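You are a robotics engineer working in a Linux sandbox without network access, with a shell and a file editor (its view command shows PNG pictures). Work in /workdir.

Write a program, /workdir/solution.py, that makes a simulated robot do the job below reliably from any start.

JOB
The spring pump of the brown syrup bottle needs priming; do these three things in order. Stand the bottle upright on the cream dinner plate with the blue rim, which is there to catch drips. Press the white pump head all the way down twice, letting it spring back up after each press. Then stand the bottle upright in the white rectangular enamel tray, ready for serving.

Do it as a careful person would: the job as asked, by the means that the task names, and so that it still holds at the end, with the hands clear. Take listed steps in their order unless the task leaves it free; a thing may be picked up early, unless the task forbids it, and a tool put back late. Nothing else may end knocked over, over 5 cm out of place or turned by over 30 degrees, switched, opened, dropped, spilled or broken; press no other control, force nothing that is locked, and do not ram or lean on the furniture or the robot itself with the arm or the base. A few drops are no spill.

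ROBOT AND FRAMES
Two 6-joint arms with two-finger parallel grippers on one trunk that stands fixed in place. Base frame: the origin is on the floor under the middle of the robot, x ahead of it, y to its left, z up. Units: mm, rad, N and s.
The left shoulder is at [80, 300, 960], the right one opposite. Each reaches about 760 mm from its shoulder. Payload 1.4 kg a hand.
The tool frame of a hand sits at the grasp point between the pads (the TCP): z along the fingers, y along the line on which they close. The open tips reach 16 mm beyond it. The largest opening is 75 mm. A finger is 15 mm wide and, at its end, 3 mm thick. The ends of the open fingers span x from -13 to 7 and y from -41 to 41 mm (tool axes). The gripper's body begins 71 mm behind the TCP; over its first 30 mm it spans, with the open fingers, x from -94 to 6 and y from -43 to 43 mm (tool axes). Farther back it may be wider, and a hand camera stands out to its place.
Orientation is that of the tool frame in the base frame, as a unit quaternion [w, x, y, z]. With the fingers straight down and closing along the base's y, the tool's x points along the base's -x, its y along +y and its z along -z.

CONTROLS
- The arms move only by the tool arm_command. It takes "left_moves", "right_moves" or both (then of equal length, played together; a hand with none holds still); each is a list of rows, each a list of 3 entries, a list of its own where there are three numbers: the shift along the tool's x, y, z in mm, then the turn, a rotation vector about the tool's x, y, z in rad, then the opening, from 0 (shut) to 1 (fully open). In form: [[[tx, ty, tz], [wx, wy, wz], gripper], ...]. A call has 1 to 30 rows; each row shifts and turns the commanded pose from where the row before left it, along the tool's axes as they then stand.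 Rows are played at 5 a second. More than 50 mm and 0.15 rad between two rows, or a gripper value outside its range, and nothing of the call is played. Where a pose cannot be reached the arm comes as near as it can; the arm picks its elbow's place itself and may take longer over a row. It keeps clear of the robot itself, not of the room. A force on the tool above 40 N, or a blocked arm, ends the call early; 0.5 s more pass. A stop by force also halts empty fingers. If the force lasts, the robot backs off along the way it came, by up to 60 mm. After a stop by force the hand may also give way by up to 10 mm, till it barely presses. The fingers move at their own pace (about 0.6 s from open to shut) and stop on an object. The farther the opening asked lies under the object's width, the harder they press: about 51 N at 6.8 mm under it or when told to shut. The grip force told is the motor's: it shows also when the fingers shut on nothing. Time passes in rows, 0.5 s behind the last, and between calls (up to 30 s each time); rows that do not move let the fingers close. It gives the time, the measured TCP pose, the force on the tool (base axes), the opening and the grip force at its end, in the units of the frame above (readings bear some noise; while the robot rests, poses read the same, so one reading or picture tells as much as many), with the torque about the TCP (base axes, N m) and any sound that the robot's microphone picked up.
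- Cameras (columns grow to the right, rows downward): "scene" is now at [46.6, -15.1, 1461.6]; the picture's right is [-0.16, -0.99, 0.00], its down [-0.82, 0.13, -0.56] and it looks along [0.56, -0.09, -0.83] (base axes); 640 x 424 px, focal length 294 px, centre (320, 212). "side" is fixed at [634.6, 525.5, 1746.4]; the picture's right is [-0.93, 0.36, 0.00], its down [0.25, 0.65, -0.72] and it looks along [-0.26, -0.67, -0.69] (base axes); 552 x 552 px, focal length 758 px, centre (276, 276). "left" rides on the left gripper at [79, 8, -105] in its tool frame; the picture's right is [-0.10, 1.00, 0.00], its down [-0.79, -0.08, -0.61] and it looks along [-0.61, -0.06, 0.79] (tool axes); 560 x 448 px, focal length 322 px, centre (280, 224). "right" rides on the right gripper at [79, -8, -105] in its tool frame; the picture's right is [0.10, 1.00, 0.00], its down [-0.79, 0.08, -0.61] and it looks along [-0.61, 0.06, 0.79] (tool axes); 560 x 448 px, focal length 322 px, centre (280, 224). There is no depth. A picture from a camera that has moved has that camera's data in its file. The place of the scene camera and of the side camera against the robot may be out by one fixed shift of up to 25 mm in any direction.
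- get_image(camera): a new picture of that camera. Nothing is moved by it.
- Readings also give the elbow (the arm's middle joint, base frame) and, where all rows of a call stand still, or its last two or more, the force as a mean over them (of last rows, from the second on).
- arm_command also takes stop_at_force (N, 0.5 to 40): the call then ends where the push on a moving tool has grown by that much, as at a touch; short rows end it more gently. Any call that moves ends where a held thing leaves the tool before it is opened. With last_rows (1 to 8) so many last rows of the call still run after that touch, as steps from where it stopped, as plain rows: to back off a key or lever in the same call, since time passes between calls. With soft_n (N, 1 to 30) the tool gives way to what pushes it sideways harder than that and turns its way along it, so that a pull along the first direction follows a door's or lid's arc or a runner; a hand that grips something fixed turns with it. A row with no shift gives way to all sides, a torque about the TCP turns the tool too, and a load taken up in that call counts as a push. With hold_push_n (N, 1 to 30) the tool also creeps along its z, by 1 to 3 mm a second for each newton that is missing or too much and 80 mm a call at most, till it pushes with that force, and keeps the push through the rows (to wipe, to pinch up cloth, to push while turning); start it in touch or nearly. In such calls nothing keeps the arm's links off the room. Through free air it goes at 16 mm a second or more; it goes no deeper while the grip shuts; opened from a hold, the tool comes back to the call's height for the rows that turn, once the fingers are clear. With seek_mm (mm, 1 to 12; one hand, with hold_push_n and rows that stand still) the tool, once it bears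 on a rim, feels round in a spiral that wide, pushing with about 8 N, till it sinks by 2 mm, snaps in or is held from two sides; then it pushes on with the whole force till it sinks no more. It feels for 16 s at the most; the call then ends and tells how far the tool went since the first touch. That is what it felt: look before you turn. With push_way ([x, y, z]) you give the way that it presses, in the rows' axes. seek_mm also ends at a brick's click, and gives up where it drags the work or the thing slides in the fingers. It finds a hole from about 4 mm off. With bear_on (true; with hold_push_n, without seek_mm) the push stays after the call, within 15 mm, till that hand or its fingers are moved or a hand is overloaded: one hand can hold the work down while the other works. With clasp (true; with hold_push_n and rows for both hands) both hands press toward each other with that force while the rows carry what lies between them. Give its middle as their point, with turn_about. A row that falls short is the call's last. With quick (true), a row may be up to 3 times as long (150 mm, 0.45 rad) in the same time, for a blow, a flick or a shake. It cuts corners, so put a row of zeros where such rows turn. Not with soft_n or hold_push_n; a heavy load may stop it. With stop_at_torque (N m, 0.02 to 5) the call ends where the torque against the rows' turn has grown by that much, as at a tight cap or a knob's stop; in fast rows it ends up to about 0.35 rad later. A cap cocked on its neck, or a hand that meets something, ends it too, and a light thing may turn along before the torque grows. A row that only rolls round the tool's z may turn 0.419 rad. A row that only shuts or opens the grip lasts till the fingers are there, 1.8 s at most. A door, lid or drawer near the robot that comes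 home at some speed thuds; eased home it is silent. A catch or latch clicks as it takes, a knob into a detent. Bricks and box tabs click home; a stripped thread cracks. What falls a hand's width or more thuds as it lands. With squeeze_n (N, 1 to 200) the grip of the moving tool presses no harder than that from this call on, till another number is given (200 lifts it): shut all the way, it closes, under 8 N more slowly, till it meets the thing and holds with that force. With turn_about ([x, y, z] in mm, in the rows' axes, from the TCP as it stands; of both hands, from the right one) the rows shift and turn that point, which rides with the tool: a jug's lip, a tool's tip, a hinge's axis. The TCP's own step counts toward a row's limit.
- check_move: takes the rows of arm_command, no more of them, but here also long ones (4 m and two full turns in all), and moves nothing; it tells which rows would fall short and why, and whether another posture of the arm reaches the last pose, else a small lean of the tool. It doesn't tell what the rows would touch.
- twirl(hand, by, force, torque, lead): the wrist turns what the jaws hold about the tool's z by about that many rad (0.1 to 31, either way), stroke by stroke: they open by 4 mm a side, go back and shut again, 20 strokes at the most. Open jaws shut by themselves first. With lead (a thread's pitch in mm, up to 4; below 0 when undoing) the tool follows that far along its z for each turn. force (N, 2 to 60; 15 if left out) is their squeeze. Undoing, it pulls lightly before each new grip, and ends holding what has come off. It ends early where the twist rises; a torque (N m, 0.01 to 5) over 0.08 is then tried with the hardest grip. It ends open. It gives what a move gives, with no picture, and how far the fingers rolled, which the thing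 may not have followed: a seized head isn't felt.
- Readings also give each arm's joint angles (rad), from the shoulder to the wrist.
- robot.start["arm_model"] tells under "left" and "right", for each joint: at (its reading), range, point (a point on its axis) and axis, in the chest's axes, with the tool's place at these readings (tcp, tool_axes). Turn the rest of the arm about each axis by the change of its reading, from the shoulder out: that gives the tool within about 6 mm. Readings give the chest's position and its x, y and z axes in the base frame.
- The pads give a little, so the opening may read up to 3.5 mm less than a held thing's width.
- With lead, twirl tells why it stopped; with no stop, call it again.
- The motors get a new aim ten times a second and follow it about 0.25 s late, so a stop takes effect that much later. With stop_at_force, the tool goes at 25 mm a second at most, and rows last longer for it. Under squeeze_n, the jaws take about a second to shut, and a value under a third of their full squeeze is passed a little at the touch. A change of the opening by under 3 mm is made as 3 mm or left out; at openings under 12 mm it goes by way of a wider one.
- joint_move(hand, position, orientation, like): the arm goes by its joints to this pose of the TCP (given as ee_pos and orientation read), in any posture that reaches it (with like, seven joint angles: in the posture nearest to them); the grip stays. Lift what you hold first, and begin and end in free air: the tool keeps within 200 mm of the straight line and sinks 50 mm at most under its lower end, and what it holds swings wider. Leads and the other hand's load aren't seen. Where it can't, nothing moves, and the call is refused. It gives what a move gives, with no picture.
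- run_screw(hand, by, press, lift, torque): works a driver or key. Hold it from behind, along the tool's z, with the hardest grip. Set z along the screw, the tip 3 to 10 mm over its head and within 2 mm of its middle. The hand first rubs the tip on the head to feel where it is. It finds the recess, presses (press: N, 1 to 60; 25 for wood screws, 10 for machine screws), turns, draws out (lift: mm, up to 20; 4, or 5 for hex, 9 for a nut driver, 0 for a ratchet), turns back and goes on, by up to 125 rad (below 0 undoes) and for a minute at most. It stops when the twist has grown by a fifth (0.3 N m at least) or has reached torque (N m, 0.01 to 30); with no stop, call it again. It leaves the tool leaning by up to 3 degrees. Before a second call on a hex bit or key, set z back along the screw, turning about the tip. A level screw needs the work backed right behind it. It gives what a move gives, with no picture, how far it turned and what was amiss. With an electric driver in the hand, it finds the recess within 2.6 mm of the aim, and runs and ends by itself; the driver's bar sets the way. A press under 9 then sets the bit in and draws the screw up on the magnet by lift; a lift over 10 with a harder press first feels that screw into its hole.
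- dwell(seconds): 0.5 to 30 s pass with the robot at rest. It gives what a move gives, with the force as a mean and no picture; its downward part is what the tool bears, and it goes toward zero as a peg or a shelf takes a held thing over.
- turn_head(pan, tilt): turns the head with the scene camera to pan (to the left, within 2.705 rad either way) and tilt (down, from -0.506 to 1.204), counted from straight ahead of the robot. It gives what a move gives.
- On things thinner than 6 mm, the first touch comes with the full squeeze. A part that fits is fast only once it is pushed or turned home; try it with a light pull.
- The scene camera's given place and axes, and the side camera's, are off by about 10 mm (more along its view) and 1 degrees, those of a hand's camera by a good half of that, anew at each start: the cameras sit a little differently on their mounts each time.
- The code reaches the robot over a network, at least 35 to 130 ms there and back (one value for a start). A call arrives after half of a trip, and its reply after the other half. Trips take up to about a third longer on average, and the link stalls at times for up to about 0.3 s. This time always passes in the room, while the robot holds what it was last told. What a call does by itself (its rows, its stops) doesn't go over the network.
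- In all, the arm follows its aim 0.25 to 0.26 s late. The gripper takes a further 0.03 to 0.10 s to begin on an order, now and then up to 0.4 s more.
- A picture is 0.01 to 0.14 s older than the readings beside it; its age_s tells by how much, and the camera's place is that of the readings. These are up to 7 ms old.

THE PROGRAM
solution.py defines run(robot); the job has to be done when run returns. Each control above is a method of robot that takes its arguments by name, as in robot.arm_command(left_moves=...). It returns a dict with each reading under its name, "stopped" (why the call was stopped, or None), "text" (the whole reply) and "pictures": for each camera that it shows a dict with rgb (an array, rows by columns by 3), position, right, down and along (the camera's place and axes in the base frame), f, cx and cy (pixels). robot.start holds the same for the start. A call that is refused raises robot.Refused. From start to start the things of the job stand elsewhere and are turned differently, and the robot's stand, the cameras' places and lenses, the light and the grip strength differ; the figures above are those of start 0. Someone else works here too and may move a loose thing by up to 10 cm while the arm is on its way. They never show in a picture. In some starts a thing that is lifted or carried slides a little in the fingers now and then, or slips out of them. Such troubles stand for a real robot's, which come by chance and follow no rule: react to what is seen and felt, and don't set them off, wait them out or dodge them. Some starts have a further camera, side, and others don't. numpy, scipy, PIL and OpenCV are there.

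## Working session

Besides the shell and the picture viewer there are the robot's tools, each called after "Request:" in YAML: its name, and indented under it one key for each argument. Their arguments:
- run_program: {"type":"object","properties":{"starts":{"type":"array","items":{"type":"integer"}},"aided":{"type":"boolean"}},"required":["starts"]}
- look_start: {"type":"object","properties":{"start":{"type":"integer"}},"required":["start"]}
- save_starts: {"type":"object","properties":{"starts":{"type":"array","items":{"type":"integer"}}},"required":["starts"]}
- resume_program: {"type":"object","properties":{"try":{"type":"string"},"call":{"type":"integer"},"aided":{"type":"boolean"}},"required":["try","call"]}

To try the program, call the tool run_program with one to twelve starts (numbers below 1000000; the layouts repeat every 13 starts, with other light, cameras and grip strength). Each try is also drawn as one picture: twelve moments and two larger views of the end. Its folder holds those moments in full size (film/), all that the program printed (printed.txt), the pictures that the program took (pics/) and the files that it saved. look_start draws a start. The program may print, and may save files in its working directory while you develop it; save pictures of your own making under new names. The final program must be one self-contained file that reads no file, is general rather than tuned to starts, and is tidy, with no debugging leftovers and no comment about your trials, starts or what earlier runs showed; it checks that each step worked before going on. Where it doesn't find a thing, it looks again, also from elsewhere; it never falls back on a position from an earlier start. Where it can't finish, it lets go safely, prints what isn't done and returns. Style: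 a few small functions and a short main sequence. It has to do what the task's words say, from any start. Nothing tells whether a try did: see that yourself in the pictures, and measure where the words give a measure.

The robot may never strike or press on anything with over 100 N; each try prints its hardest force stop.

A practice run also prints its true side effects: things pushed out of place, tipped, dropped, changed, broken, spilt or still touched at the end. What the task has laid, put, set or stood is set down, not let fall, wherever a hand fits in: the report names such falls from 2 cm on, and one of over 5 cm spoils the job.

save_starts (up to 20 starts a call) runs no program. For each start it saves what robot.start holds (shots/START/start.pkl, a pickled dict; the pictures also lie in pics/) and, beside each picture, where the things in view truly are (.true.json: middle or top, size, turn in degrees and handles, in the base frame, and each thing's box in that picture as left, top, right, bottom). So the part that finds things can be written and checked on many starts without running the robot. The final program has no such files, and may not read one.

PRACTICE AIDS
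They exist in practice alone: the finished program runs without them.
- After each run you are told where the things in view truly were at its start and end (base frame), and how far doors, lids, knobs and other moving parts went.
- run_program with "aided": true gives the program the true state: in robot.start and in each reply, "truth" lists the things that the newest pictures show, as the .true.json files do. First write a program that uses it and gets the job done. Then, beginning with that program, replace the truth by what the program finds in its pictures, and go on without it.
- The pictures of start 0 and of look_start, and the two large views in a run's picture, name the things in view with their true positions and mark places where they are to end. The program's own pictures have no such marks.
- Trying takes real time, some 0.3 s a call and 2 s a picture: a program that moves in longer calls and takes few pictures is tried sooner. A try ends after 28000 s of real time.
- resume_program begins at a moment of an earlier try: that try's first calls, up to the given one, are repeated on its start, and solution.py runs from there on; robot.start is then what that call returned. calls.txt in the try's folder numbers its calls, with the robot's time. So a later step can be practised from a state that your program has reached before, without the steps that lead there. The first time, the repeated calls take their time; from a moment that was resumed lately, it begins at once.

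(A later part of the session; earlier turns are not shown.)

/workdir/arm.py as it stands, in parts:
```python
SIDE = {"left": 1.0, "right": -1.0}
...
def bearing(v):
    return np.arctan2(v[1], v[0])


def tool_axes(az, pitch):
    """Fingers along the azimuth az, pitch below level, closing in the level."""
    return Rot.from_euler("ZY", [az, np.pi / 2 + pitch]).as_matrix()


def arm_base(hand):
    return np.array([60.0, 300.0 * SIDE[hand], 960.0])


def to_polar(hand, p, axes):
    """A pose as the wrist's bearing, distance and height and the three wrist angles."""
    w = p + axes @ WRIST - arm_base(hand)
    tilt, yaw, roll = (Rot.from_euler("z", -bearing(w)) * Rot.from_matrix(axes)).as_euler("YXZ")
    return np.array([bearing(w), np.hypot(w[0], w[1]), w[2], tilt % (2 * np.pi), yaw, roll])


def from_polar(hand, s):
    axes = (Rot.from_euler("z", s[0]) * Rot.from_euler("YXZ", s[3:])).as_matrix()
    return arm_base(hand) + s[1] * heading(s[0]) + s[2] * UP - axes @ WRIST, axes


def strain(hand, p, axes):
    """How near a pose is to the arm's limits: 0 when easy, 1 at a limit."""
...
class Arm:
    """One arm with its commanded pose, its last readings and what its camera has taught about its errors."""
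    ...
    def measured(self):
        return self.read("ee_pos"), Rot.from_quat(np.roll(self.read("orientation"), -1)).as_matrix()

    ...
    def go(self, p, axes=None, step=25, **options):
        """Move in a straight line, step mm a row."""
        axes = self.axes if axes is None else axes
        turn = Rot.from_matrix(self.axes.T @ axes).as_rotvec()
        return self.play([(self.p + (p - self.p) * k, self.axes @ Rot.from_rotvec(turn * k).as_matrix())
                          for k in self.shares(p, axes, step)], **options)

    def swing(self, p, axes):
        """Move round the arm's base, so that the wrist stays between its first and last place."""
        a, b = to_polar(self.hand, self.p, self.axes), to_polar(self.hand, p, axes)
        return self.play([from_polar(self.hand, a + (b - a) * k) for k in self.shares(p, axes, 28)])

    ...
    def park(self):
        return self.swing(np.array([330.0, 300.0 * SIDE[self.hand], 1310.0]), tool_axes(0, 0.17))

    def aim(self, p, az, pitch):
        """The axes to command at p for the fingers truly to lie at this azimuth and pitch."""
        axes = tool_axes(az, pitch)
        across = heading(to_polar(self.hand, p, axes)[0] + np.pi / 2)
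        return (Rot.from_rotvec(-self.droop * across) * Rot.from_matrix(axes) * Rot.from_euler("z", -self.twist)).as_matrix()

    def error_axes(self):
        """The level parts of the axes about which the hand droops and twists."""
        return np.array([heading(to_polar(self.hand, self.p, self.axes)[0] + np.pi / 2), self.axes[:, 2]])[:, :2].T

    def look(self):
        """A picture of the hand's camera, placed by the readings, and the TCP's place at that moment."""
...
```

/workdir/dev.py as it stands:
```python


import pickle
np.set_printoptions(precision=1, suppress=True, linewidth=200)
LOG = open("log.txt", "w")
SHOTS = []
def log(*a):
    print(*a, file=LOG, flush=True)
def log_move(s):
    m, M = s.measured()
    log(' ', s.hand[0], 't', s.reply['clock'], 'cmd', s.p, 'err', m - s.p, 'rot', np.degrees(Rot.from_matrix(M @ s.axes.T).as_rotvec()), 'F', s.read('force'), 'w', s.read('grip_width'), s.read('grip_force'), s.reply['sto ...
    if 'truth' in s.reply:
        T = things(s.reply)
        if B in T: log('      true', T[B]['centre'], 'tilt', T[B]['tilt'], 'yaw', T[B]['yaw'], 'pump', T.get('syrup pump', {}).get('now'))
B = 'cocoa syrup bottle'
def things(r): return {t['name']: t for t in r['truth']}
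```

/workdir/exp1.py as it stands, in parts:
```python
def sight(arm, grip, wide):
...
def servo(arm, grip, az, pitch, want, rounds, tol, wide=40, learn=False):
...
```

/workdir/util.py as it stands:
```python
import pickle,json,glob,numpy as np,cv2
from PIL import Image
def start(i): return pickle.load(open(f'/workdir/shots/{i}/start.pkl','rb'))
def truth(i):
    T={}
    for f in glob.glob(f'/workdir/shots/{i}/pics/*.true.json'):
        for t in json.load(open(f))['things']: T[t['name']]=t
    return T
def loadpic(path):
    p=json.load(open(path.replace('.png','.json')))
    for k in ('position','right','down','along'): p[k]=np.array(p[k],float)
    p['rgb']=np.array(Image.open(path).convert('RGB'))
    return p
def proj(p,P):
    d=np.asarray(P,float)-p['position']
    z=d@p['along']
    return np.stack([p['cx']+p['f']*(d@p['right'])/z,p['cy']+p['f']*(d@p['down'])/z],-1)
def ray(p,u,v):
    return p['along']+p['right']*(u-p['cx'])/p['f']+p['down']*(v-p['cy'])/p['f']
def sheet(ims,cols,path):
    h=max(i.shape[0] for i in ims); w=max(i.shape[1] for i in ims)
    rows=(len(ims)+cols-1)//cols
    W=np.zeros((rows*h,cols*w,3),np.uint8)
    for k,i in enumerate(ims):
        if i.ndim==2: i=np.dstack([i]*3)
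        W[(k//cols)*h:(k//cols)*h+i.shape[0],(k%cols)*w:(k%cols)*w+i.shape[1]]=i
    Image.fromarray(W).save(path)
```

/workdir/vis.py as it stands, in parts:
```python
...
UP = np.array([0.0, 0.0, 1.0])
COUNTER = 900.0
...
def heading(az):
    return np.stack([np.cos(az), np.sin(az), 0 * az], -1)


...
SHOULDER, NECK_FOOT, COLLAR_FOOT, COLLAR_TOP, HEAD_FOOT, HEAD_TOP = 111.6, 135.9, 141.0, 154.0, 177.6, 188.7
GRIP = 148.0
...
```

View /workdir/pics/v1.png

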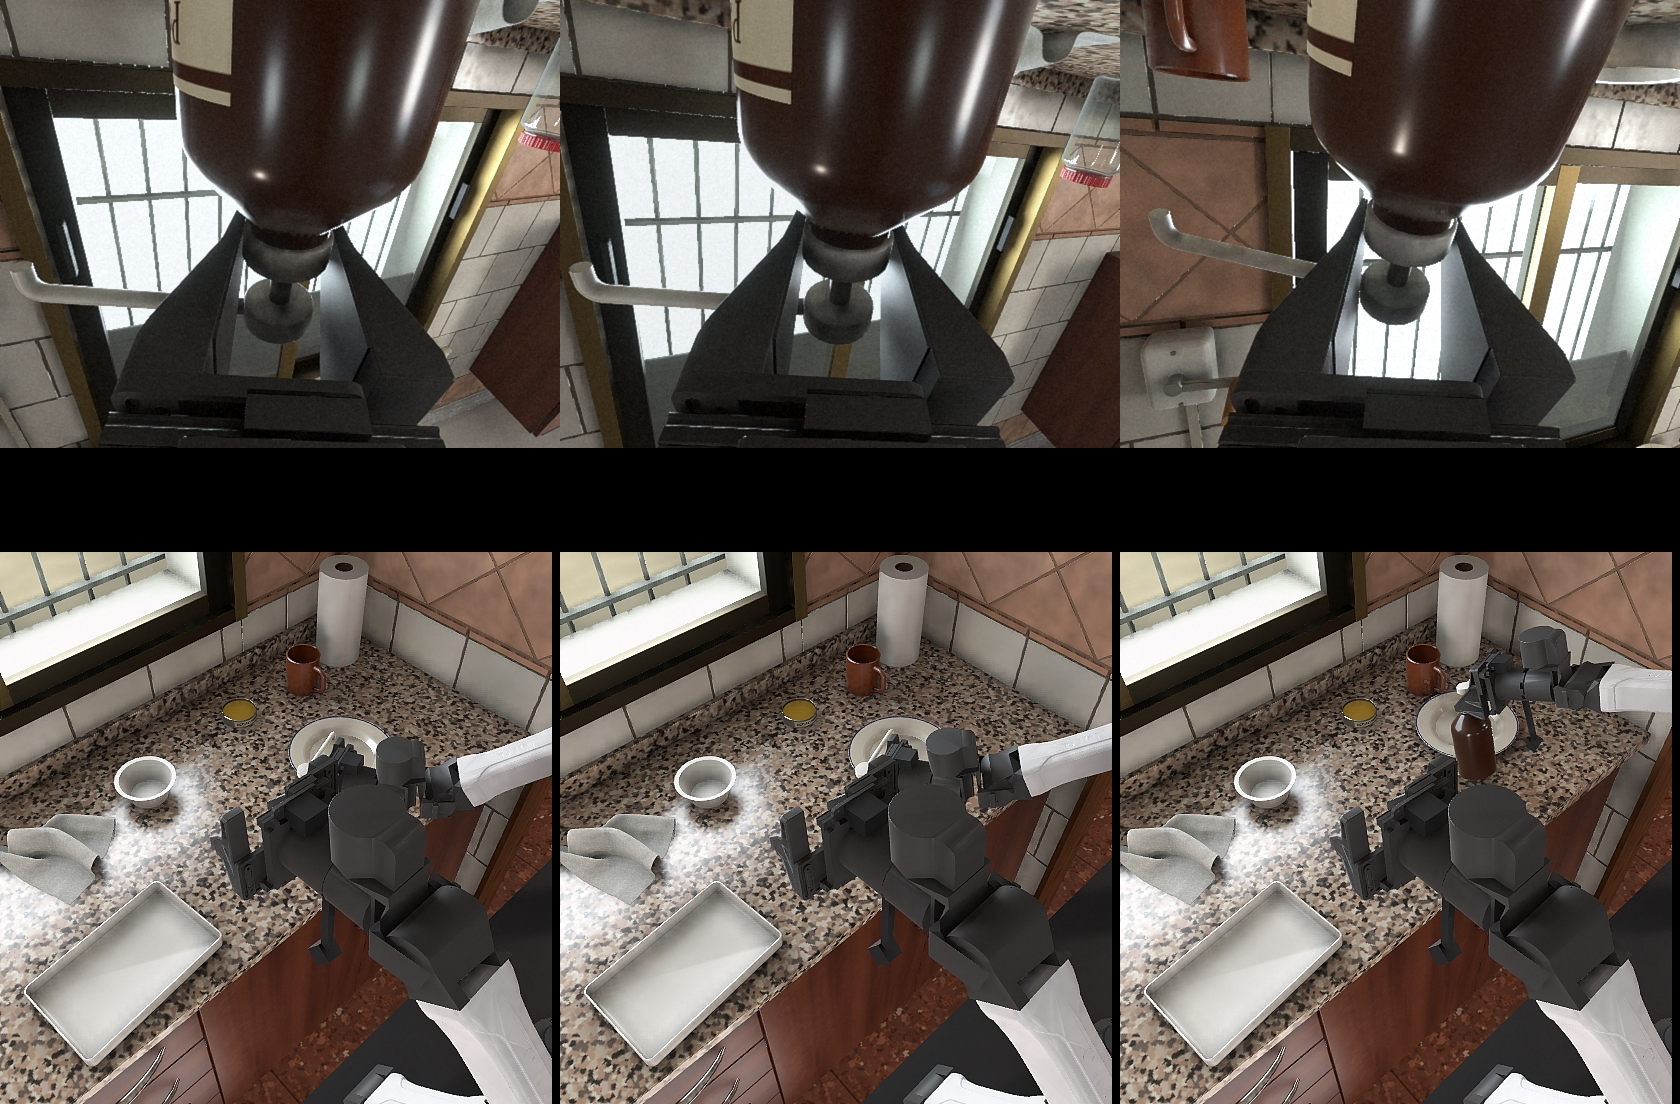

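```bash
cd /workdir && cat kin.py && python -c "
from util import *
s=start(2)
import pprint
np.set_printoptions(precision=3,suppress=True)
m=s['arm_model']['right']
print(m.keys())
for k,v in m.items():
    if isinstance(v,list) and isinstance(v[0],dict):
        for j in v: print(j)
    else: print(k,v)
print([k for k in s])
T=truth(2)
for n in T:
    if 'syrup' in n: print(T[n])
"; cat runs/005_start2/calls.txt | sed -n 25,40p | cut -c1-250
```

```text
import numpy as np
from scipy.spatial.transform import Rotation as Rot
SIDE={'left':1.0,'right':-1.0}
def axes(az,pitch):
    "fingers along azimuth az, pitch below level, closing level"
    return Rot.from_euler('ZY',[az,np.pi/2+pitch]).as_matrix()
def ik(hand,p,R):
    w=p-44*R[:,0]-166.3*R[:,2]-np.array([60,300*SIDE[hand],960])
    q1=np.arctan2(w[1],w[0])
    th,a,b=Rot.from_matrix(Rot.from_euler('z',-q1).as_matrix()@R).as_euler('YXZ')
    if th<-np.pi/2: th+=2*np.pi
    r=np.hypot(w[0],w[1])-20-74*np.sin(th); z=w[2]-74*np.cos(th)
    L1,L2=264,np.hypot(245,60);d=np.hypot(r,z)
    c=(d*d-L1*L1-L2*L2)/(2*L1*L2)
    if abs(c)>1: return None
    e=np.arccos(c)
    q2=np.arctan2(r,z)-np.arctan2(L2*np.sin(e),L1+L2*np.cos(e))
    q3=e+np.arctan2(60,245)
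    return np.array([q1,q2,q3,th-q2-q3,a,b]),d
if __name__=='__main__':
    from util import *
    np.set_printoptions(precision=2,suppress=True,linewidth=200)
    s=start(0)
    for h in SIDE:
        q=s[h+'_orientation'];print(ik(h,np.array(s[h+'_ee_pos']),Rot.from_quat(q[1:]+q[:1]).as_matrix()),s[h+'_joint angles'])
    for pitch in (0,15,30,45):
      print('pitch',pitch)
      for off in (0,30,60,75):
        ok=[]
        for r in range(200,820,10):
            o=ik('right',np.array([60+r,-300,1047.]),axes(np.radians(off),np.radians(pitch)))
            if o is not None and o[1]<505 and -1.4<o[0][1] and o[0][2]<2.95 and abs(o[0][3])<1.45 and abs(o[0][4])<1.45 and abs(o[0][5])<1.95: ok.append(r)
        print('  off',off,ok[:1],ok[-1:],len(ok))
    for i in range(13):
        T=truth(i);b=T['cocoa syrup bottle'];sp=b['yaw']-90
        row=f'{i:2d} spout {(sp+180)%360-180:5.0f}'
        for n in ('cocoa syrup bottle','dirty plate','enamel tray'):
            c=T[n]['centre']
            row+=' | '+n.split()[-1]
            for h in SIDE:
                dx,dy=c[0]-60,c[1]-300*SIDE[h]
                row+=f' {h[0]} {np.hypot(dx,dy):4.0f}'
                if 'bottle' in n: row+=f' ({(sp-np.degrees(np.arctan2(dy,dx))+180)%360-180:4.0f})'
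        print(row)
dict_keys(['at', 'range', 'point', 'axis', 'slides', 'tcp', 'tool_axes'])
at [0.00489, 0.1384, 0.0, 2.0649, 0.93393, 1.5783, -0.00489]
range [[-2.58309, 3.01942], [-1.53589, 2.05949], [0.0, 0.0], [0.03491, 3.05433], [-1.53589, 1.53589], [0.03491, 3.10669], [-2.05949, 2.05949]]
point [[60.0, -300.0, -40.9], [80.0, -299.9, 0.0], [80.0, -299.9, 0.0], [116.4, -299.7, 261.5], [349.5, -298.5, 165.0], [389.3, -298.4, 91.2], [350.0, -298.8, 55.7]]
axis [[0.0, 0.0, 1.0], [-0.005, 1.0, 0.0], [0.0, 0.0, 0.0], [-0.005, 1.0, 0.0], [-0.005, 1.0, 0.0], [-1.0, -0.005, -0.0042], [0.0042, -0.0075, -1.0]]
slides [False, False, False, False, False, False, False]
tcp [306.5, -300.2, -75.5]
tool_axes [[-0.9999, -0.0099, -0.0042], [-0.0099, 0.9999, -0.0075], [0.0042, -0.0075, -1.0]]
['stopped', 'text', 'clock', 'left_ee_pos', 'left_orientation', 'left_force', 'left_wrist_torque', 'left_grip_width', 'left_grip_force', 'left_joint angles', 'left_elbow', 'right_ee_pos', 'right_orientation', 'right_force', 'right_wrist_torque', 'right_grip_width', 'right_grip_force', 'right_joint angles', 'right_elbow', 'chest position', 'chest axes', 'head pan, tilt', 'pictures', 'arm_model']
{'name': 'cocoa syrup bottle', 'centre': [501.0, 35.0, 977.0], 'size': [80.0, 80.0, 154.0], 'yaw': 20.0, 'tilt': 0, 'foot_top_z': [900.0, 1054.0], 'box': [0, 440, 25, 448]}
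{'name': 'syrup pump', 'centre': [509.0, 13.0, 1080.0], 'moves': 'slides', 'axis': [0.0, 0.0, -1.0], 'now': -0.0, 'shut_open': [0.0, 16.0]}
25 32.7 s arm_command
26 32.8 s get_image
27 32.8 s get_image
28 32.9 s get_image
29 34.9 s arm_command
30 36.1 s arm_command
31 37.3 s arm_command
32 38.5 s arm_command
33 39.7 s arm_command
34 40.8 s arm_command
35 42.0 s arm_command
36 43.2 s arm_command
37 44.4 s arm_command
38 44.5 s get_image
39 44.5 s get_image
40 46.3 s arm_command
```

```bash
cd /workdir && python kin.py | tail -13
```

```text
 0 spout  -163 | bottle l  525 (-116) r  422 ( 166) | plate l  844 r  460 | tray l  485 r  584
 1 spout  -152 | bottle l  564 (-114) r  511 ( 178) | plate l  810 r  524 | tray l  436 r  752
 2 spout   -70 | bottle l  514 ( -39) r  554 (-107) | plate l  724 r  560 | tray l  455 r  855
 3 spout   123 | bottle l  498 ( 154) r  544 (  84) | plate l  791 r  540 | tray l  413 r  733
 4 spout    -1 | bottle l  637 (  30) r  614 ( -28) | plate l  733 r  413 | tray l  399 r  708
 5 spout    62 | bottle l  620 (  83) r  690 (  29) | plate l  722 r  459 | tray l  436 r  757
 6 spout  -178 | bottle l  680 (-145) r  617 ( 160) | plate l  778 r  501 | tray l  475 r  694
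 7 spout    -4 | bottle l  536 (  37) r  473 ( -36) | plate l  826 r  523 | tray l  460 r  803
 8 spout   107 | bottle l  519 ( 154) r  416 (  75) | plate l  718 r  371 | tray l  400 r  694
 9 spout   -71 | bottle l  479 ( -40) r  544 (-112) | plate l  703 r  408 | tray l  445 r  787
10 spout   133 | bottle l  524 ( 165) r  548 (  97) | plate l  790 r  483 | tray l  514 r  754
11 spout   -25 | bottle l  592 (  11) r  544 ( -53) | plate l  864 r  629 | tray l  532 r  785
12 spout   -68 | bottle l  638 ( -49) r  717 (-101) | plate l  591 r  400 | tray l  423 r  656
```

```bash
cd /workdir && cat > jk.py <<'E'

UPPER, FORE, LINK = 264.0, 252.2, 74.0
GIVE = np.array([0, 1 / 80, 1 / 80, 1 / 7.5, 1 / 7.5, 1 / 7.5]) / 1000


def joints_of(hand, p, axes):
    az, far, high, tilt, yaw, roll = to_polar(hand, p, axes)
    r, z = far - 20 - LINK * np.sin(tilt), high - LINK * np.cos(tilt)
    bend = np.arccos(np.clip((r * r + z * z - UPPER ** 2 - FORE ** 2) / (2 * UPPER * FORE), -1, 1))
    shoulder = np.arctan2(r, z) - np.arctan2(FORE * np.sin(bend), UPPER + FORE * np.cos(bend))
    return np.array([az, shoulder, bend, tilt - shoulder - bend, yaw, roll])


def pose_of(hand, q):
    slopes, lengths = np.cumsum(q[1:4]), np.array([UPPER, FORE, LINK])
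    return from_polar(hand, np.array([q[0], 20 + lengths @ np.sin(slopes), lengths @ np.cos(slopes), slopes[2], q[4], q[5]]))


def levers(hand, q):
    return np.array([(pose_of(hand, q + d)[0][2] - pose_of(hand, q - d)[0][2]) / 2e-3 for d in np.eye(6) * 1e-3])


def loaded(hand, p, axes, lift):
    q = joints_of(hand, p, axes)
    return pose_of(hand, q + GIVE * levers(hand, q) * lift)
E
cat > exp2.py <<'E'

def jl(a, q0):
    qm = joints_of(a.hand, *a.measured()); qc = joints_of(a.hand, a.p, a.axes)
    log('      dq', np.degrees(qc - qm), 'drift', np.degrees(qm - q0), 'lever', levers(a.hand, qm), 'pos', a.measured()[0] - pose_of(a.hand, q0)[0])

def run(robot):
    T = things(robot.start)
    arms = {h: Arm(robot, h) for h in SIDE}
    for a in arms.values():
        a.park(); a.look()
    a = arms['right']
    grip = np.array(T[B]['centre'][:2] + [COUNTER + GRIP])
    az = bearing(grip - arm_base(a.hand)); u = heading(az)
    for pitch in np.radians(np.arange(65, 10, -5)):
        if strain(a.hand, grip + 65 * UP, tool_axes(az, pitch)) < 0.85: break
    log('pitch', np.degrees(pitch))
    p = grip - 100 * u + 110 * UP
    a.swing(p + 40 * UP, a.aim(p, az, pitch - 0.3)); a.look(); a.go(p)
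    tip = tool_axes(az, pitch) @ [6, 0, 16]
    offset, x, p = sight(a, grip, 100); grip = p + offset
    a.droop, a.twist = np.linalg.solve(a.error_axes(), -x[3:])
    a.opening = 0
    grip = servo(a, grip, az, pitch, (HEAD_TOP - GRIP + 25) * UP - tip - 20 * u, 1, 2.5)
    grip = servo(a, grip, az, pitch, (HEAD_TOP - GRIP + 8) * UP - tip, 5, 2.5)
    p0, R0 = a.p - 8 * UP, a.axes
    a.go(p0, step=4)
    q0 = joints_of(a.hand, *a.measured()); jl(a, q0); a.look()
    for F in range(2, 41, 2):
        ok = a.go(*loaded(a.hand, p0, R0, -F), step=6)
        log('F', F); jl(a, q0)
        if F % 6 == 0: a.look()
        if not ok or things(a.reply).get('syrup pump', {}).get('now', 0) > 15.5: break
    a.look()
    a.go(p0 + 20 * UP, R0, step=10); a.look()
E
cat vis.py arm.py jk.py dev.py exp1.py exp2.py > solution.py
```

```text
(no output)
```

Request:
run_program:
  starts: [8,7]
  aided: true

```text
start 8: the program ran to its end; ended at 54 s after 51 calls; force stops 0; side effects: syrup bottle tipped; syrup bottle on the floor; spilled 8 ml or g; syrup pump was pressed out of turn; something was spilt; picture: runs/006_start8/film.png
truly, at the start (base frame, mm): cocoa syrup bottle middle [413.0, -80.0, 977.0], turned -163.0 degrees; dirty plate middle [431.0, -315.0, 912.0], turned 98.0 degrees; syrup pump middle [406.0, -58.0, 1080.0], slid to -0.0 (shut 0.0, open 16.0); enamel tray middle [459.0, 268.0, 915.0], turned 115.0 degrees; white tub middle [672.0, 110.0, 925.0], turned -90.0 degrees
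truly, at the end (base frame, mm): cocoa syrup bottle middle [140.0, -412.0, 39.0], turned -77.0 degrees; dirty plate middle [431.0, -315.0, 912.0], turned 98.0 degrees; syrup pump middle [45.0, -459.0, 31.0], slid to -0.0 (shut 0.0, open 16.0); enamel tray middle [459.0, 268.0, 915.0], turned 115.0 degrees; white tub middle [672.0, 110.0, 925.0], turned -90.0 degrees
truly, parts that move: syrup pump slides from 0 (shut) to 16 (open) mm: -0 at the start, -0 to 4.1 on the way, -0 at the end

start 7: the program ran to its end; ended at 55 s after 51 calls; force stops 0; side effects: none; picture: runs/006_start7/film.png
truly, at the start (base frame, mm): cocoa syrup bottle middle [463.0, -53.0, 977.0], turned 86.0 degrees; dirty plate middle [581.0, -341.0, 912.0], turned -166.0 degrees; syrup pump middle [486.0, -55.0, 1080.0], slid to -0.0 (shut 0.0, open 16.0); enamel tray middle [516.0, 361.0, 915.0], turned -119.0 degrees; right window cupboard door middle [408.0, -304.0, 504.0], turned to 0.0 degrees (shut 0.0, open 88.0); top kitchen drawer middle [610.0, 573.0, 752.0], slid to 0.0 (shut 0.0, open 432.0); left window cupboard door middle [408.0, 139.0, 503.0], turned to 0.0 degrees (shut 0.0, open 100.0)
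truly, at the end (base frame, mm): cocoa syrup bottle middle [424.0, -110.0, 977.0], turned 89.0 degrees; dirty plate middle [581.0, -341.0, 912.0], turned -166.0 degrees; syrup pump middle [447.0, -110.0, 1080.0], slid to -0.0 (shut 0.0, open 16.0); enamel tray middle [516.0, 361.0, 915.0], turned -119.0 degrees; white tub middle [720.0, 110.0, 925.0], turned -90.0 degrees
truly, parts that move: syrup pump slides from 0 (shut) to 16 (open) mm: -0 at the start, -0 to -0 on the way, -0 at the end; right window cupboard door turns from 0 (shut) to 88 (open) degrees: 0 at the start, 0 to 0 on the way, 0 at the end; top kitchen drawer slides from 0 (shut) to 432 (open) mm: 0 at the start, 0 to 0 on the way, 0 at the end; left window cupboard door turns from 0 (shut) to 100 (open) degrees: 0 at the start, 0 to 0 on the way, 0 at the end
```

```bash
cd /workdir && cut -c1-200 runs/006_start8/log.txt | sed -n 5,120p
```

```text
pitch 59.99999999999999
  r t 10.9 cmd [ 328.1 -132.9 1198. ] err [-1.  -0.4  0.5] rot [ 0.4 -0.4 -0.4] F [-1.4 -1.5 -4.9] w 75.0 0.1  
      true [413.0, -80.0, 977.0] tilt 0 yaw -163.0 pump -0.0
  r t 12.2 cmd [ 328.1 -132.9 1158. ] err [-1.9 -0.8 -0.2] rot [ 0.1  0.2 -0.3] F [3.6 1.4 4.6] w 75.0 0.0  
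      true [413.0, -80.0, 977.0] tilt 0 yaw -163.0 pump -0.0
sight [110.3   0.7 -94.6] score 3.38 sup 0.68 mount 0.76 lean [-0.3 -2.1]
sight [113.5  -0.3 -93.7] score 3.32 sup 0.68 mount 0.76 lean [-1.2 -2.8]
  r t 15.6 cmd [ 405.2  -85.2 1146.9] err [-7.4 -4.5  6.3] rot [ 1.7 -3.2  0.5] F [-4.1 -3.1 -6.3] w 0.0 42.0  ['right hand out of reach, approached as far as the arm can: row 7 (row 7: joint 4 at its
      true [413.0, -80.0, 977.0] tilt 0 yaw -163.0 pump -0.0
sight [ 30.    2.5 -99.6] score 2.61 sup 0.43 mount 0.76 lean [-0.5 -3. ]
  r t 17.1 cmd [ 427.   -68.7 1112.8] err [-10.2  -8.    6.9] rot [ 1.  -2.1  0.2] F [-1.5 -1.6 -1.1] w 0.0 41.8  
      true [413.0, -80.0, 977.0] tilt 0 yaw -163.0 pump -0.0
sight [ 37.5   7.2 -89.5] score 2.65 sup 0.29 mount 0.76 lean [1.8 6.4]
  r t 18.7 cmd [ 452.6  -44.3 1088.8] err [-9.5 -9.3  4. ] rot [ 0.9 -1.6  0.3] F [-6.7 -4.6 -5.9] w 0.0 41.7  
      true [413.0, -80.0, 977.0] tilt 0 yaw -163.0 pump -0.0
sight [-31.9   1.4 -54.7] score 2.25 sup 0.42 mount 0.76 lean [-1.7 -1.5]
  r t 20.2 cmd [ 422.4  -61.5 1099.7] err [-2.1 -3.8 -1.1] rot [ 1.2 -2.1  0.3] F [6.6 3.5 4.6] w 0.0 41.5  
      true [408.0, -82.0, 979.0] tilt 4 yaw -163.0 pump -0.0
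sight [-17.    0.7 -45.5] score 2.50 sup 0.36 mount 0.76 lean [1.5 0.7]
  r t 21.6 cmd [ 405.2  -71.3 1119.8] err [-1.9 -1.4 -5.4] rot [ 1.1 -2.   0.3] F [ 0.3 -0.2 -3.3] w 0.0 42.1  
      true [404.0, -84.0, 981.0] tilt 7 yaw -163.0 pump -0.0
sight [ -5.4  -2.2 -75.7] score 2.56 sup 0.37 mount 0.76 lean [ 2.3 -0.9]
  r t 22.8 cmd [ 399.4  -77.6 1109.6] err [-1.8 -0.4  6.1] rot [ 2.1 -3.5  0.2] F [4.8 2.9 5.7] w 0.0 41.5  
      true [402.0, -86.0, 982.0] tilt 9 yaw -163.0 pump -0.0
  r t 23.9 cmd [ 399.4  -77.6 1101.6] err [ 3.4  3.4 13.3] rot [ 3.4 -5.3  0.1] F [5.5 3.2 6.8] w 0.0 41.4  
      true [404.0, -84.0, 981.0] tilt 7 yaw -163.0 pump -0.0
      dq [-0.2  4.9 -5.7  7.1 -0.1  0. ] drift [0. 0. 0. 0. 0. 0.] lever [   0.  -390.5 -328.  -105.5   -0.3    1. ] pos [-0. -0.  0.]
  r t 25.2 cmd [ 395.6  -80.1 1094. ] err [ 8.   5.6 20.6] rot [ 4.9 -7.7  0.1] F [4.5 2.5 7. ] w 0.0 41.6  
      true [405.0, -84.0, 981.0] tilt 7 yaw -163.0 pump -0.0
F 2
      dq [-0.1  6.1 -6.5  9.5 -0.1  0.1] drift [-0.1 -0.7  1.3 -1.2  0.  -0. ] lever [   0.  -391.  -331.6 -107.9   -0.2    1. ] pos [ 0.8 -0.3 -0.3]
  r t 26.4 cmd [ 391.7  -82.7 1086.7] err [10.2  7.1 27.3] rot [ 5.7 -8.9  0. ] F [-0.4 -0.1  4. ] w 0.0 41.8  
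      true [404.0, -84.0, 981.0] tilt 7 yaw -163.0 pump -0.0
F 4
      dq [-0.1  6.3 -5.4  9.7 -0.1 -0. ] drift [-0.1 -0.4  0.6 -0.1  0.1  0. ] lever [   0.  -389.  -328.1 -105.    -0.2    0.9] pos [-0.9 -1.4 -0.9]
  r t 27.6 cmd [ 387.6  -85.4 1079.7] err [12.5  8.7 33.4] rot [  6.7 -10.2   0.1] F [-0.9  0.7  4.8] w 0.0 41.5  
      true [403.0, -85.0, 981.0] tilt 8 yaw -163.0 pump 0.3
F 6
      dq [-0.   6.8 -4.9 10.3  0.1  0. ] drift [-0.2 -0.3  0.5  0.5 -0.2 -0. ] lever [   0.  -386.9 -325.7 -102.7   -0.7    1. ] pos [-2.7 -2.5 -1.8]
  r t 28.8 cmd [ 383.4  -88.2 1073. ] err [16.6 12.2 36.8] rot [  7.6 -11.5   0.2] F [0.8 0.2 6.6] w 0.0 41.3  
      true [404.0, -85.0, 981.0] tilt 8 yaw -163.0 pump 2.8
F 8
      dq [-0.1  7.  -4.5 11.3  0.  -0. ] drift [-0.   0.1  0.5  0.7 -0.1 -0. ] lever [  -0.  -387.2 -324.1 -100.3   -0.5    1. ] pos [-2.8 -1.8 -5.1]
  r t 30.0 cmd [ 379.1  -91.  1066.6] err [20.6 15.7 41. ] rot [  8.6 -13.    0.2] F [-1.3 -1.6  5.6] w 0.0 41.4  
      true [403.0, -85.0, 981.0] tilt 8 yaw -163.0 pump 4.1
F 10
      dq [-0.3  7.3 -4.2 12.5 -0.  -0. ] drift [ 0.1  0.3  0.6  0.8 -0.   0. ] lever [   0.  -387.3 -323.3  -98.8   -0.4    0.9] pos [-3.1 -1.1 -7.3]
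  r t 31.1 cmd [ 374.7  -93.9 1060.5] err [-6.7 -2.   4.6] rot [ 1.9 -3.   0.3] F [-5.8 -4.3 -5.3] w 0.0 41.1  
      true [377.0, -97.0, 985.0] tilt 28 yaw -163.0 pump -0.0
F 12
      dq [-0.4  5.5 -6.9  4.9 -0.1 -0. ] drift [0.2 2.7 3.8 9.6 0.1 0. ] lever [   0.  -349.5 -274.9  -40.4   -0.2    0.3] pos [-34.8 -21.7 -49.8]
  r t 32.4 cmd [ 370.2  -96.9 1054.7] err [-8.1 -3.3  3.9] rot [ 1.6 -2.2  0.3] F [-1.8 -0.8  0. ] w 0.0 41.6  ['heard: thud']
      true [88.0, -288.0, 67.0] tilt 70 yaw 98.0 pump -0.0
F 14
      dq [-0.2  5.1 -6.4  4.   0.1  0. ] drift [ 0.1  3.6  3.7 11.7 -0.1 -0.1] lever [   0.  -342.2 -263.6  -27.7   -0.6    0.2] pos [-40.7 -26.  -56.3]
  r t 33.7 cmd [ 365.6 -100.  1049.3] err [-7.3 -3.8  1.8] rot [ 1.4 -2.1  0. ] F [-4.8 -3.3 -3.7] w 0.0 41.2  ['heard: thud']
      true [140.0, -412.0, 39.0] tilt 91 yaw -77.0 pump -0.0
F 16
      dq [-0.1  4.9 -6.5  4.1  0.  -0.1] drift [-0.1  4.4  4.3 12.8 -0.1  0. ] lever [   0.  -337.  -255.2  -17.3   -0.6    0.1] pos [-44.5 -29.6 -63.8]
  r t 34.9 cmd [ 360.9 -103.1 1044.1] err [-7.3 -3.3  1.6] rot [ 1.4 -1.9  0.2] F [-6.7 -4.7 -5.2] w 0.0 41.7  
      true [140.0, -412.0, 39.0] tilt 91 yaw -77.0 pump -0.0
F 18
      dq [-0.1  4.7 -6.2  3.8  0.1  0. ] drift [-0.   5.2  4.4 14.4 -0.1 -0.1] lever [   0.  -331.7 -246.2   -7.1   -0.7    0.1] pos [-49.2 -32.2 -69.2]
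  r t 36.1 cmd [ 356.2 -106.2 1039.3] err [-5.6 -2.8  3.2] rot [ 1.8 -2.5 -0. ] F [-0.8 -0.3 -0.1] w 0.0 42.0  
      true [140.0, -412.0, 39.0] tilt 91 yaw -77.0 pump -0.0
F 20
      dq [-0.   4.9 -6.   4.2  0.1 -0.1] drift [-0.1  5.5  4.7 15.2 -0.1 -0. ] lever [   0.  -327.7 -240.8   -0.9   -0.7    0. ] pos [-52.2 -34.8 -72.4]
  r t 37.3 cmd [ 351.4 -109.4 1034.8] err [-6.8 -3.7  2.1] rot [ 1.4 -1.7  0. ] F [-4.9 -1.7 -2.6] w 0.0 41.3  
      true [140.0, -412.0, 39.0] tilt 91 yaw -77.0 pump -0.0
F 22
      dq [ 0.   4.3 -5.5  3.3  0.2 -0. ] drift [-0.2  6.6  4.6 17.3 -0.2 -0.1] lever [   0.  -320.5 -228.8   12.5   -0.9   -0.1] pos [-58.2 -38.9 -78. ]
  r t 38.5 cmd [ 346.5 -112.6 1030.6] err [-6.  -2.7  2.3] rot [ 1.7 -2.4  0.2] F [-0.7 -2.  -0.8] w 0.0 41.5  
      true [140.0, -412.0, 39.0] tilt 91 yaw -77.0 pump -0.0
F 24
      dq [-0.1  4.8 -6.   4.1  0.1  0.1] drift [-0.   6.7  5.5 17.8 -0.1 -0.2] lever [   0.  -315.8 -223.8   18.8   -0.5   -0.2] pos [-62.3 -41.1 -82. ]
  r t 39.7 cmd [ 341.7 -115.8 1026.8] err [-5.1 -2.4  0.5] rot [ 1.7 -2.5  0. ] F [-4.9 -2.9 -1.7] w 0.0 41.6  
      true [140.0, -412.0, 39.0] tilt 91 yaw -77.0 pump -0.0
F 26
      dq [-0.1  4.8 -6.3  4.6  0.1 -0.1] drift [-0.1  7.3  6.2 18.6 -0.  -0.1] lever [   0.  -311.  -216.5   27.6   -0.4   -0.4] pos [-66.2 -44.  -87.6]
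  r t 41.1 cmd [ 336.8 -119.  1023.2] err [-5.1 -2.4 -2.9] rot [ 2.  -2.6 -0. ] F [-4.7 -1.8 -2.7] w 0.0 42.3  
      true [140.0, -412.0, 39.0] tilt 91 yaw -77.0 pump -0.0
F 28
      dq [-0.   5.2 -7.5  5.6  0.2 -0. ] drift [-0.2  7.4  7.9 18.7 -0.2 -0.1] lever [   0.  -305.1 -210.    36.    -0.9   -0.3] pos [-71.1 -47.2 -94.6]
  r t 42.3 cmd [ 331.9 -122.3 1020. ] err [-3.6 -1.4 -4.4] rot [ 2.5 -3.5 -0. ] F [0.2 0.3 1.1] w 0.0 41.1  
      true [140.0, -412.0, 39.0] tilt 91 yaw -77.0 pump -0.0
F 30
      dq [-0.   5.8 -8.4  6.9  0.2 -0.1] drift [-0.1  7.4  9.2 18.7 -0.1 -0.1] lever [   0.  -301.  -206.    41.2   -0.7   -0.4] pos [-74.5 -49.5 -99.3]
  r t 43.5 cmd [ 327.  -125.5 1017.1] err [-2.1 -0.2 -5.5] rot [ 3.1 -4.3  0.1] F [2.4 1.7 0.8] w 0.0 41.1  
      true [140.0, -412.0, 39.0] tilt 91 yaw -77.0 pump -0.0
F 32
      dq [-0.1  6.3 -9.1  8.1  0.2  0. ] drift [-0.1  7.5 10.3 18.7 -0.2 -0.2] lever [   0.  -297.1 -201.9   46.2   -0.7   -0.4] pos [ -77.9  -51.5 -103.3]
  r t 44.9 cmd [ 322.1 -128.7 1014.5] err [-1.5  0.5 -7.5] rot [ 3.6 -4.9  0. ] F [2.3 1.8 1.9] w 0.0 41.8  
      true [140.0, -412.0, 39.0] tilt 91 yaw -77.0 pump -0.0
F 34
      dq [ -0.1   6.8 -10.    9.3   0.3  -0. ] drift [-0.1  7.4 11.7 18.8 -0.3 -0.2] lever [   0.  -292.1 -197.    52.1   -1.    -0.4] pos [ -82.2  -54.  -107.9]
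  r t 46.0 cmd [ 317.3 -131.9 1012.2] err [-0.3  1.1 -9.1] rot [ 4.  -5.9  0.1] F [2.8 1.5 0.3] w 0.0 41.0  
      true [140.0, -412.0, 39.0] tilt 91 yaw -77.0 pump -0.0
F 36
      dq [ -0.2   7.5 -10.8  10.5   0.1  -0. ] drift [-0.   7.4 12.9 18.8 -0.  -0.2] lever [   0.  -287.7 -192.9   56.9   -0.3   -0.6] pos [ -85.8  -56.6 -111.8]
  r t 47.3 cmd [ 312.5 -135.1 1010.2] err [  0.4   1.2 -11.1] rot [ 4.4 -6.7  0. ] F [4.3 4.2 2.9] w 0.0 41.4  
      true [140.0, -412.0, 39.0] tilt 91 yaw -77.0 pump -0.0
F 38
      dq [ -0.1   8.1 -11.7  11.7   0.1  -0.1] drift [-0.1  7.3 14.3 18.9  0.  -0.1] lever [   0.  -282.6 -188.1   62.5   -0.2   -0.7] pos [ -89.9  -59.7 -115.8]
  r t 48.5 cmd [ 307.7 -138.2 1008.6] err [  2.2   3.2 -12.1] rot [ 5.3 -7.9  0.1] F [3.2 1.6 1.6] w 0.0 41.4  
      true [140.0, -412.0, 39.0] tilt 91 yaw -77.0 pump -0.0
F 40
      dq [ -0.2   8.8 -12.2  13.    0.1  -0.1] drift [ 0.1  7.2 15.2 18.8  0.  -0.1] lever [   0.  -279.5 -185.5   65.5   -0.2   -0.8] pos [ -92.9  -60.8 -118.4]
  r t 54.3 cmd [ 399.4  -77.6 1121.6] err [-17.2 -10.9   1.2] rot [ 4.4 -6.9  0.1] F [ 1.3  0.  -0.6] w 0.0 41.5  
      true [140.0, -412.0, 39.0] tilt 91 yaw -77.0 pump -0.0
```

View /workdir/runs/006_start8/film.png

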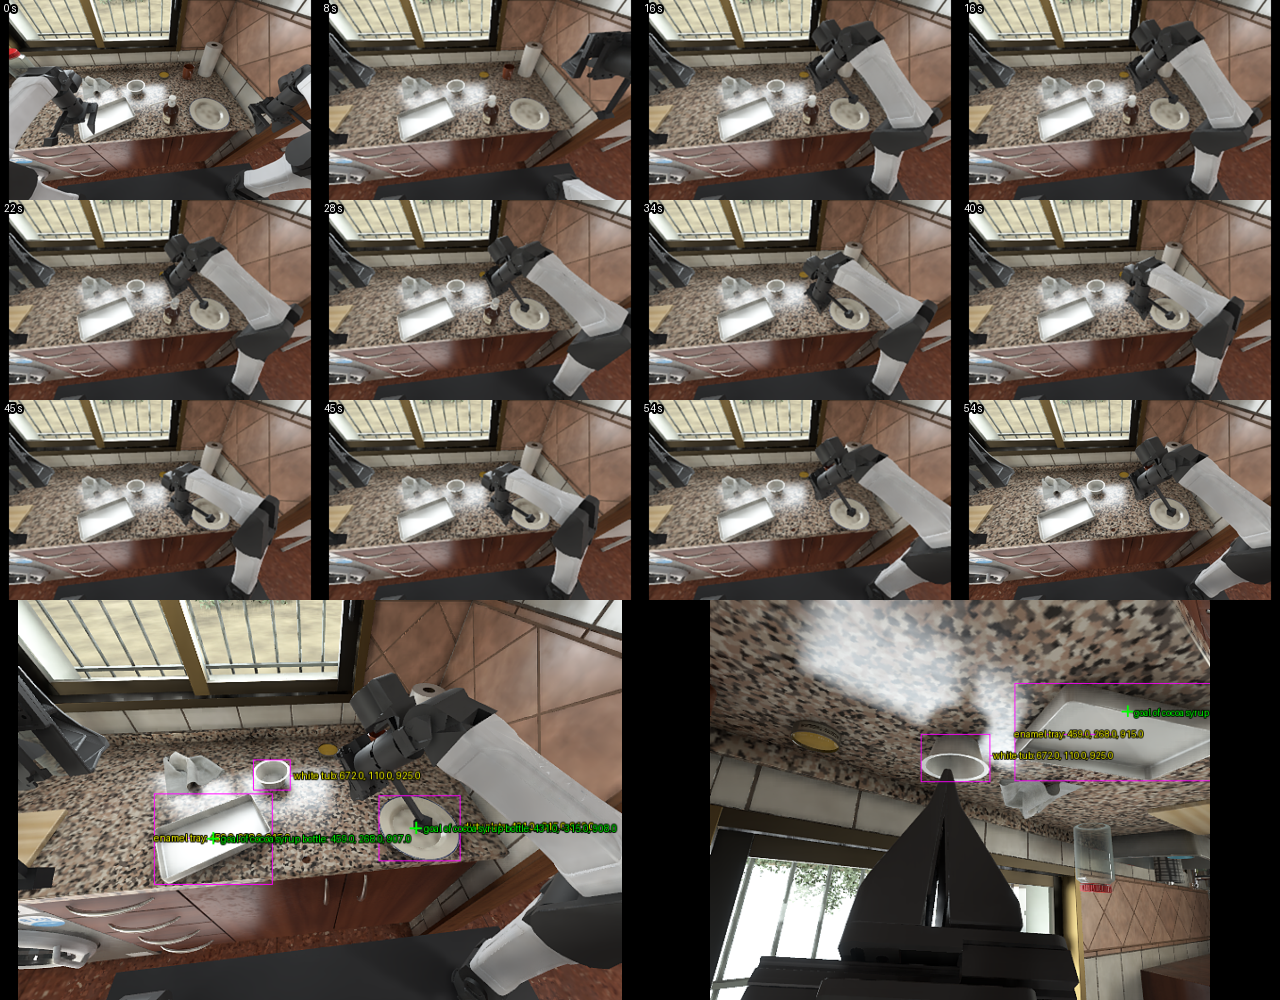

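```bash
cd /workdir && ls runs/006_start8/pics | grep png | tr '\n' ' '; echo; grep -h "out of reach" runs/006_start8/log.txt | cut -c100-600; cut -c1-200 runs/006_start7/log.txt | sed -n 5,50p; python -c "
from util import *
f=sorted(glob.glob('runs/006_start8/pics/*_right.png'))[3:9]+sorted(glob.glob('runs/006_start7/pics/*_right.png'))[3:9]
print(f)
sheet([np.array(Image.open(n).convert('RGB')) for n in f],4,'pics/v1.png')
"
```

```text
000_left.png 000_right.png 000_scene.png 000_side.png 002_left.png 005_right.png 007_right.png 009_right.png 010_right.png 013_right.png 015_right.png 017_right.png 019_right.png 022_right.png 025_right.png 030_right.png 034_right.png 039_right.png 043_right.png 048_right.png 053_right.png 056_right.png 059_right.png 
w 0.0 42.0  ['right hand out of reach, approached as far as the arm can: row 7 (row 7: joint 4 at its end (1 is at the shoulder); short by 11.0 mm and 0.035 rad)']
pitch 50.0
  r t 10.9 cmd [ 377.7 -105.3 1198. ] err [-0.3 -2.3 -0.4] rot [ 0.1 -0.3 -0. ] F [-1.4 -1.6 -2.8] w 74.9 0.1  
      true [463.0, -53.0, 977.0] tilt 0 yaw 86.0 pump -0.0
  r t 12.2 cmd [ 377.7 -105.3 1158. ] err [ 0.4 -0.  -1.5] rot [-0.3  0.6  0. ] F [4.6 0.9 4.9] w 74.9 0.0  
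      true [463.0, -53.0, 977.0] tilt 0 yaw 86.0 pump -0.0
sight [ 105.2   -2.3 -107. ] score 2.42 sup 0.72 mount 0.66 lean [-4.5  0.8]
sight [ 104.3   -2.2 -106.9] score 2.46 sup 0.71 mount 0.68 lean [-4.3  0.7]
  r t 16.0 cmd [ 445.9  -66.1 1132.9] err [-0.2  1.1  4.3] rot [ 0.7 -0.7 -0.2] F [-1.8  0.5 -0.8] w 0.0 41.6  
      true [463.0, -53.0, 977.0] tilt 0 yaw 86.0 pump -0.0
sight [ 25.9  -5.5 -91.6] score 2.57 sup 0.51 mount 0.68 lean [-4.  -0.8]
  r t 17.6 cmd [ 466.1  -60.2 1106.1] err [-2.1 -0.6  3.4] rot [ 0.1 -0.1 -0.2] F [-0.3  1.5  1.4] w 0.0 42.0  
      true [448.0, -76.0, 977.0] tilt 1 yaw 86.0 pump -0.0
sight [ -4.3  -3.8 -63.7] score 2.56 sup 0.49 mount 0.68 lean [-3.7  0.3]
  r t 18.7 cmd [ 459.5  -68.7 1107.2] err [ 1.5  0.9 -5.9] rot [-0.4  0.9 -0.1] F [9.  5.3 7.2] w 0.0 42.0  
      true [424.0, -110.0, 977.0] tilt 0 yaw 89.0 pump -0.0
sight [ 16.9  37.6 -56.3] score 2.25 sup 0.34 mount 0.68 lean [-2.   2.4]
  r t 20.4 cmd [ 449.3  -30.8 1115.7] err [ 0.5 -2.   2.6] rot [ 0.3 -0.1  0.1] F [-5.3 -4.9 -4.8] w 0.0 41.1  
      true [424.0, -110.0, 977.0] tilt 0 yaw 89.0 pump -0.0
sight [ 16.4 -10.8 -48.9] score 2.19 sup 0.35 mount 0.68 lean [-3.   1.9]
  r t 21.5 cmd [ 464.   -34.5 1131.6] err [-12.1   2.3 -10.7] rot [ 0.5 -0.6 -0. ] F [1.8 0.1 1.8] w 0.0 42.0  ['right hand out of reach, approached as far as the arm can: row 1 (row 1: joint 4 at its
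      true [424.0, -110.0, 977.0] tilt 0 yaw 89.0 pump -0.0
sight [-13.9   4.8 -51.4] score 2.12 sup 0.32 mount 0.68 lean [-11.5  -7. ]
  r t 23.0 cmd [ 444.7  -40.7 1145. ] err [ -8.3   4.7 -17.7] rot [0.  0.3 0.3] F [6.1 1.8 4. ] w 0.0 42.2  
      true [424.0, -110.0, 977.0] tilt 0 yaw 89.0 pump -0.0
  r t 24.2 cmd [ 444.7  -40.7 1137. ] err [-11.2   2.4 -17.6] rot [-0.2  0.6  0.3] F [5.2 3.1 4.6] w 0.0 41.5  
      true [424.0, -110.0, 977.0] tilt 0 yaw 89.0 pump -0.0
      dq [ -1.1   9.4 -20.7  10.7  -0.2  -0.7] drift [0. 0. 0. 0. 0. 0.] lever [   0.  -436.  -299.4 -101.1    3.7   -0.4] pos [-0.  0.  0.]
  r t 25.4 cmd [ 436.8  -45.9 1121.9] err [-10.6   1.6 -18.3] rot [-0.3  0.4 -0. ] F [5.6 3.9 5. ] w 0.0 41.3  
      true [424.0, -110.0, 977.0] tilt 0 yaw 89.0 pump -0.0
F 2
      dq [ -1.1  13.3 -29.   15.1  -0.6  -0.9] drift [ 0.  -3.3  8.7 -2.9  0.3  0.2] lever [   0.  -426.6 -303.4  -91.4    4.5   -0.6] pos [ -7.3  -6.  -15.8]
  r t 26.6 cmd [ 432.7  -48.5 1113. ] err [-11.2   1.4 -11.3] rot [ 0.2 -0.6  0. ] F [-6.8 -4.6 -7. ] w 0.0 41.5  
      true [424.0, -110.0, 977.0] tilt 0 yaw 89.0 pump -0.0
F 4
      dq [ -1.1  13.7 -28.   14.9  -0.7  -0.9] drift [ 0.1 -3.   8.1 -1.1  0.3  0.1] lever [   0.  -421.1 -296.7  -85.4    4.6   -0.7] pos [-12.   -8.8 -17.7]
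  r t 27.8 cmd [ 428.4  -51.3 1104.5] err [-10.7   1.5 -11. ] rot [ 0.4 -0.9  0.1] F [2.7 1.4 3.7] w 0.0 41.8  
      true [424.0, -110.0, 977.0] tilt 0 yaw 89.0 pump -0.0
F 6
      dq [ -1.1  13.8 -28.3  15.3  -0.7  -0.9] drift [ 0.1 -2.6  8.7  0.1  0.3  0.1] lever [   0.  -416.5 -290.2  -76.3    4.6   -0.8] pos [-15.8 -11.5 -25.9]
  r t 29.1 cmd [ 424.   -54.1 1096.4] err [-11.2   1.7 -10.4] rot [ 0.3 -0.9  0.1] F [-5.8 -5.3 -4.7] w 0.0 41.6  
      true [424.0, -110.0, 977.0] tilt 0 yaw 89.0 pump -0.0
F 8
      dq [ -1.2  13.5 -27.5  14.9  -0.7  -0.9] drift [ 0.2 -1.6  8.3  2.1  0.3  0.2] lever [   0.  -411.  -280.8  -65.6    4.6   -0.8] pos [-20.7 -14.1 -33.4]
  r t 30.3 cmd [ 419.4  -57.1 1088.6] err [-11.7   0.8 -10.3] rot [ 0.2 -0.9  0.2] F [2.  1.4 2.1] w 0.0 41.6  
      true [424.0, -110.0, 977.0] tilt 0 yaw 89.0 pump -0.0
F 10
['runs/006_start8/pics/009_right.png', 'runs/006_start8/pics/010_right.png', 'runs/006_start8/pics/013_right.png', 'runs/006_start8/pics/015_right.png', 'runs/006_start8/pics/017_right.png', 'runs/006_start8/pics/019_right.png', 'runs/006_start7/pics/009_right.png', 'runs/006_start7/pics/010_right.png', 'runs/006_start7/pics/013_right.png', 'runs/006_start7/pics/015_right.png', 'runs/006_start7/pics/017_right.png', 'runs/006_start7/pics/019_right.png']
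```

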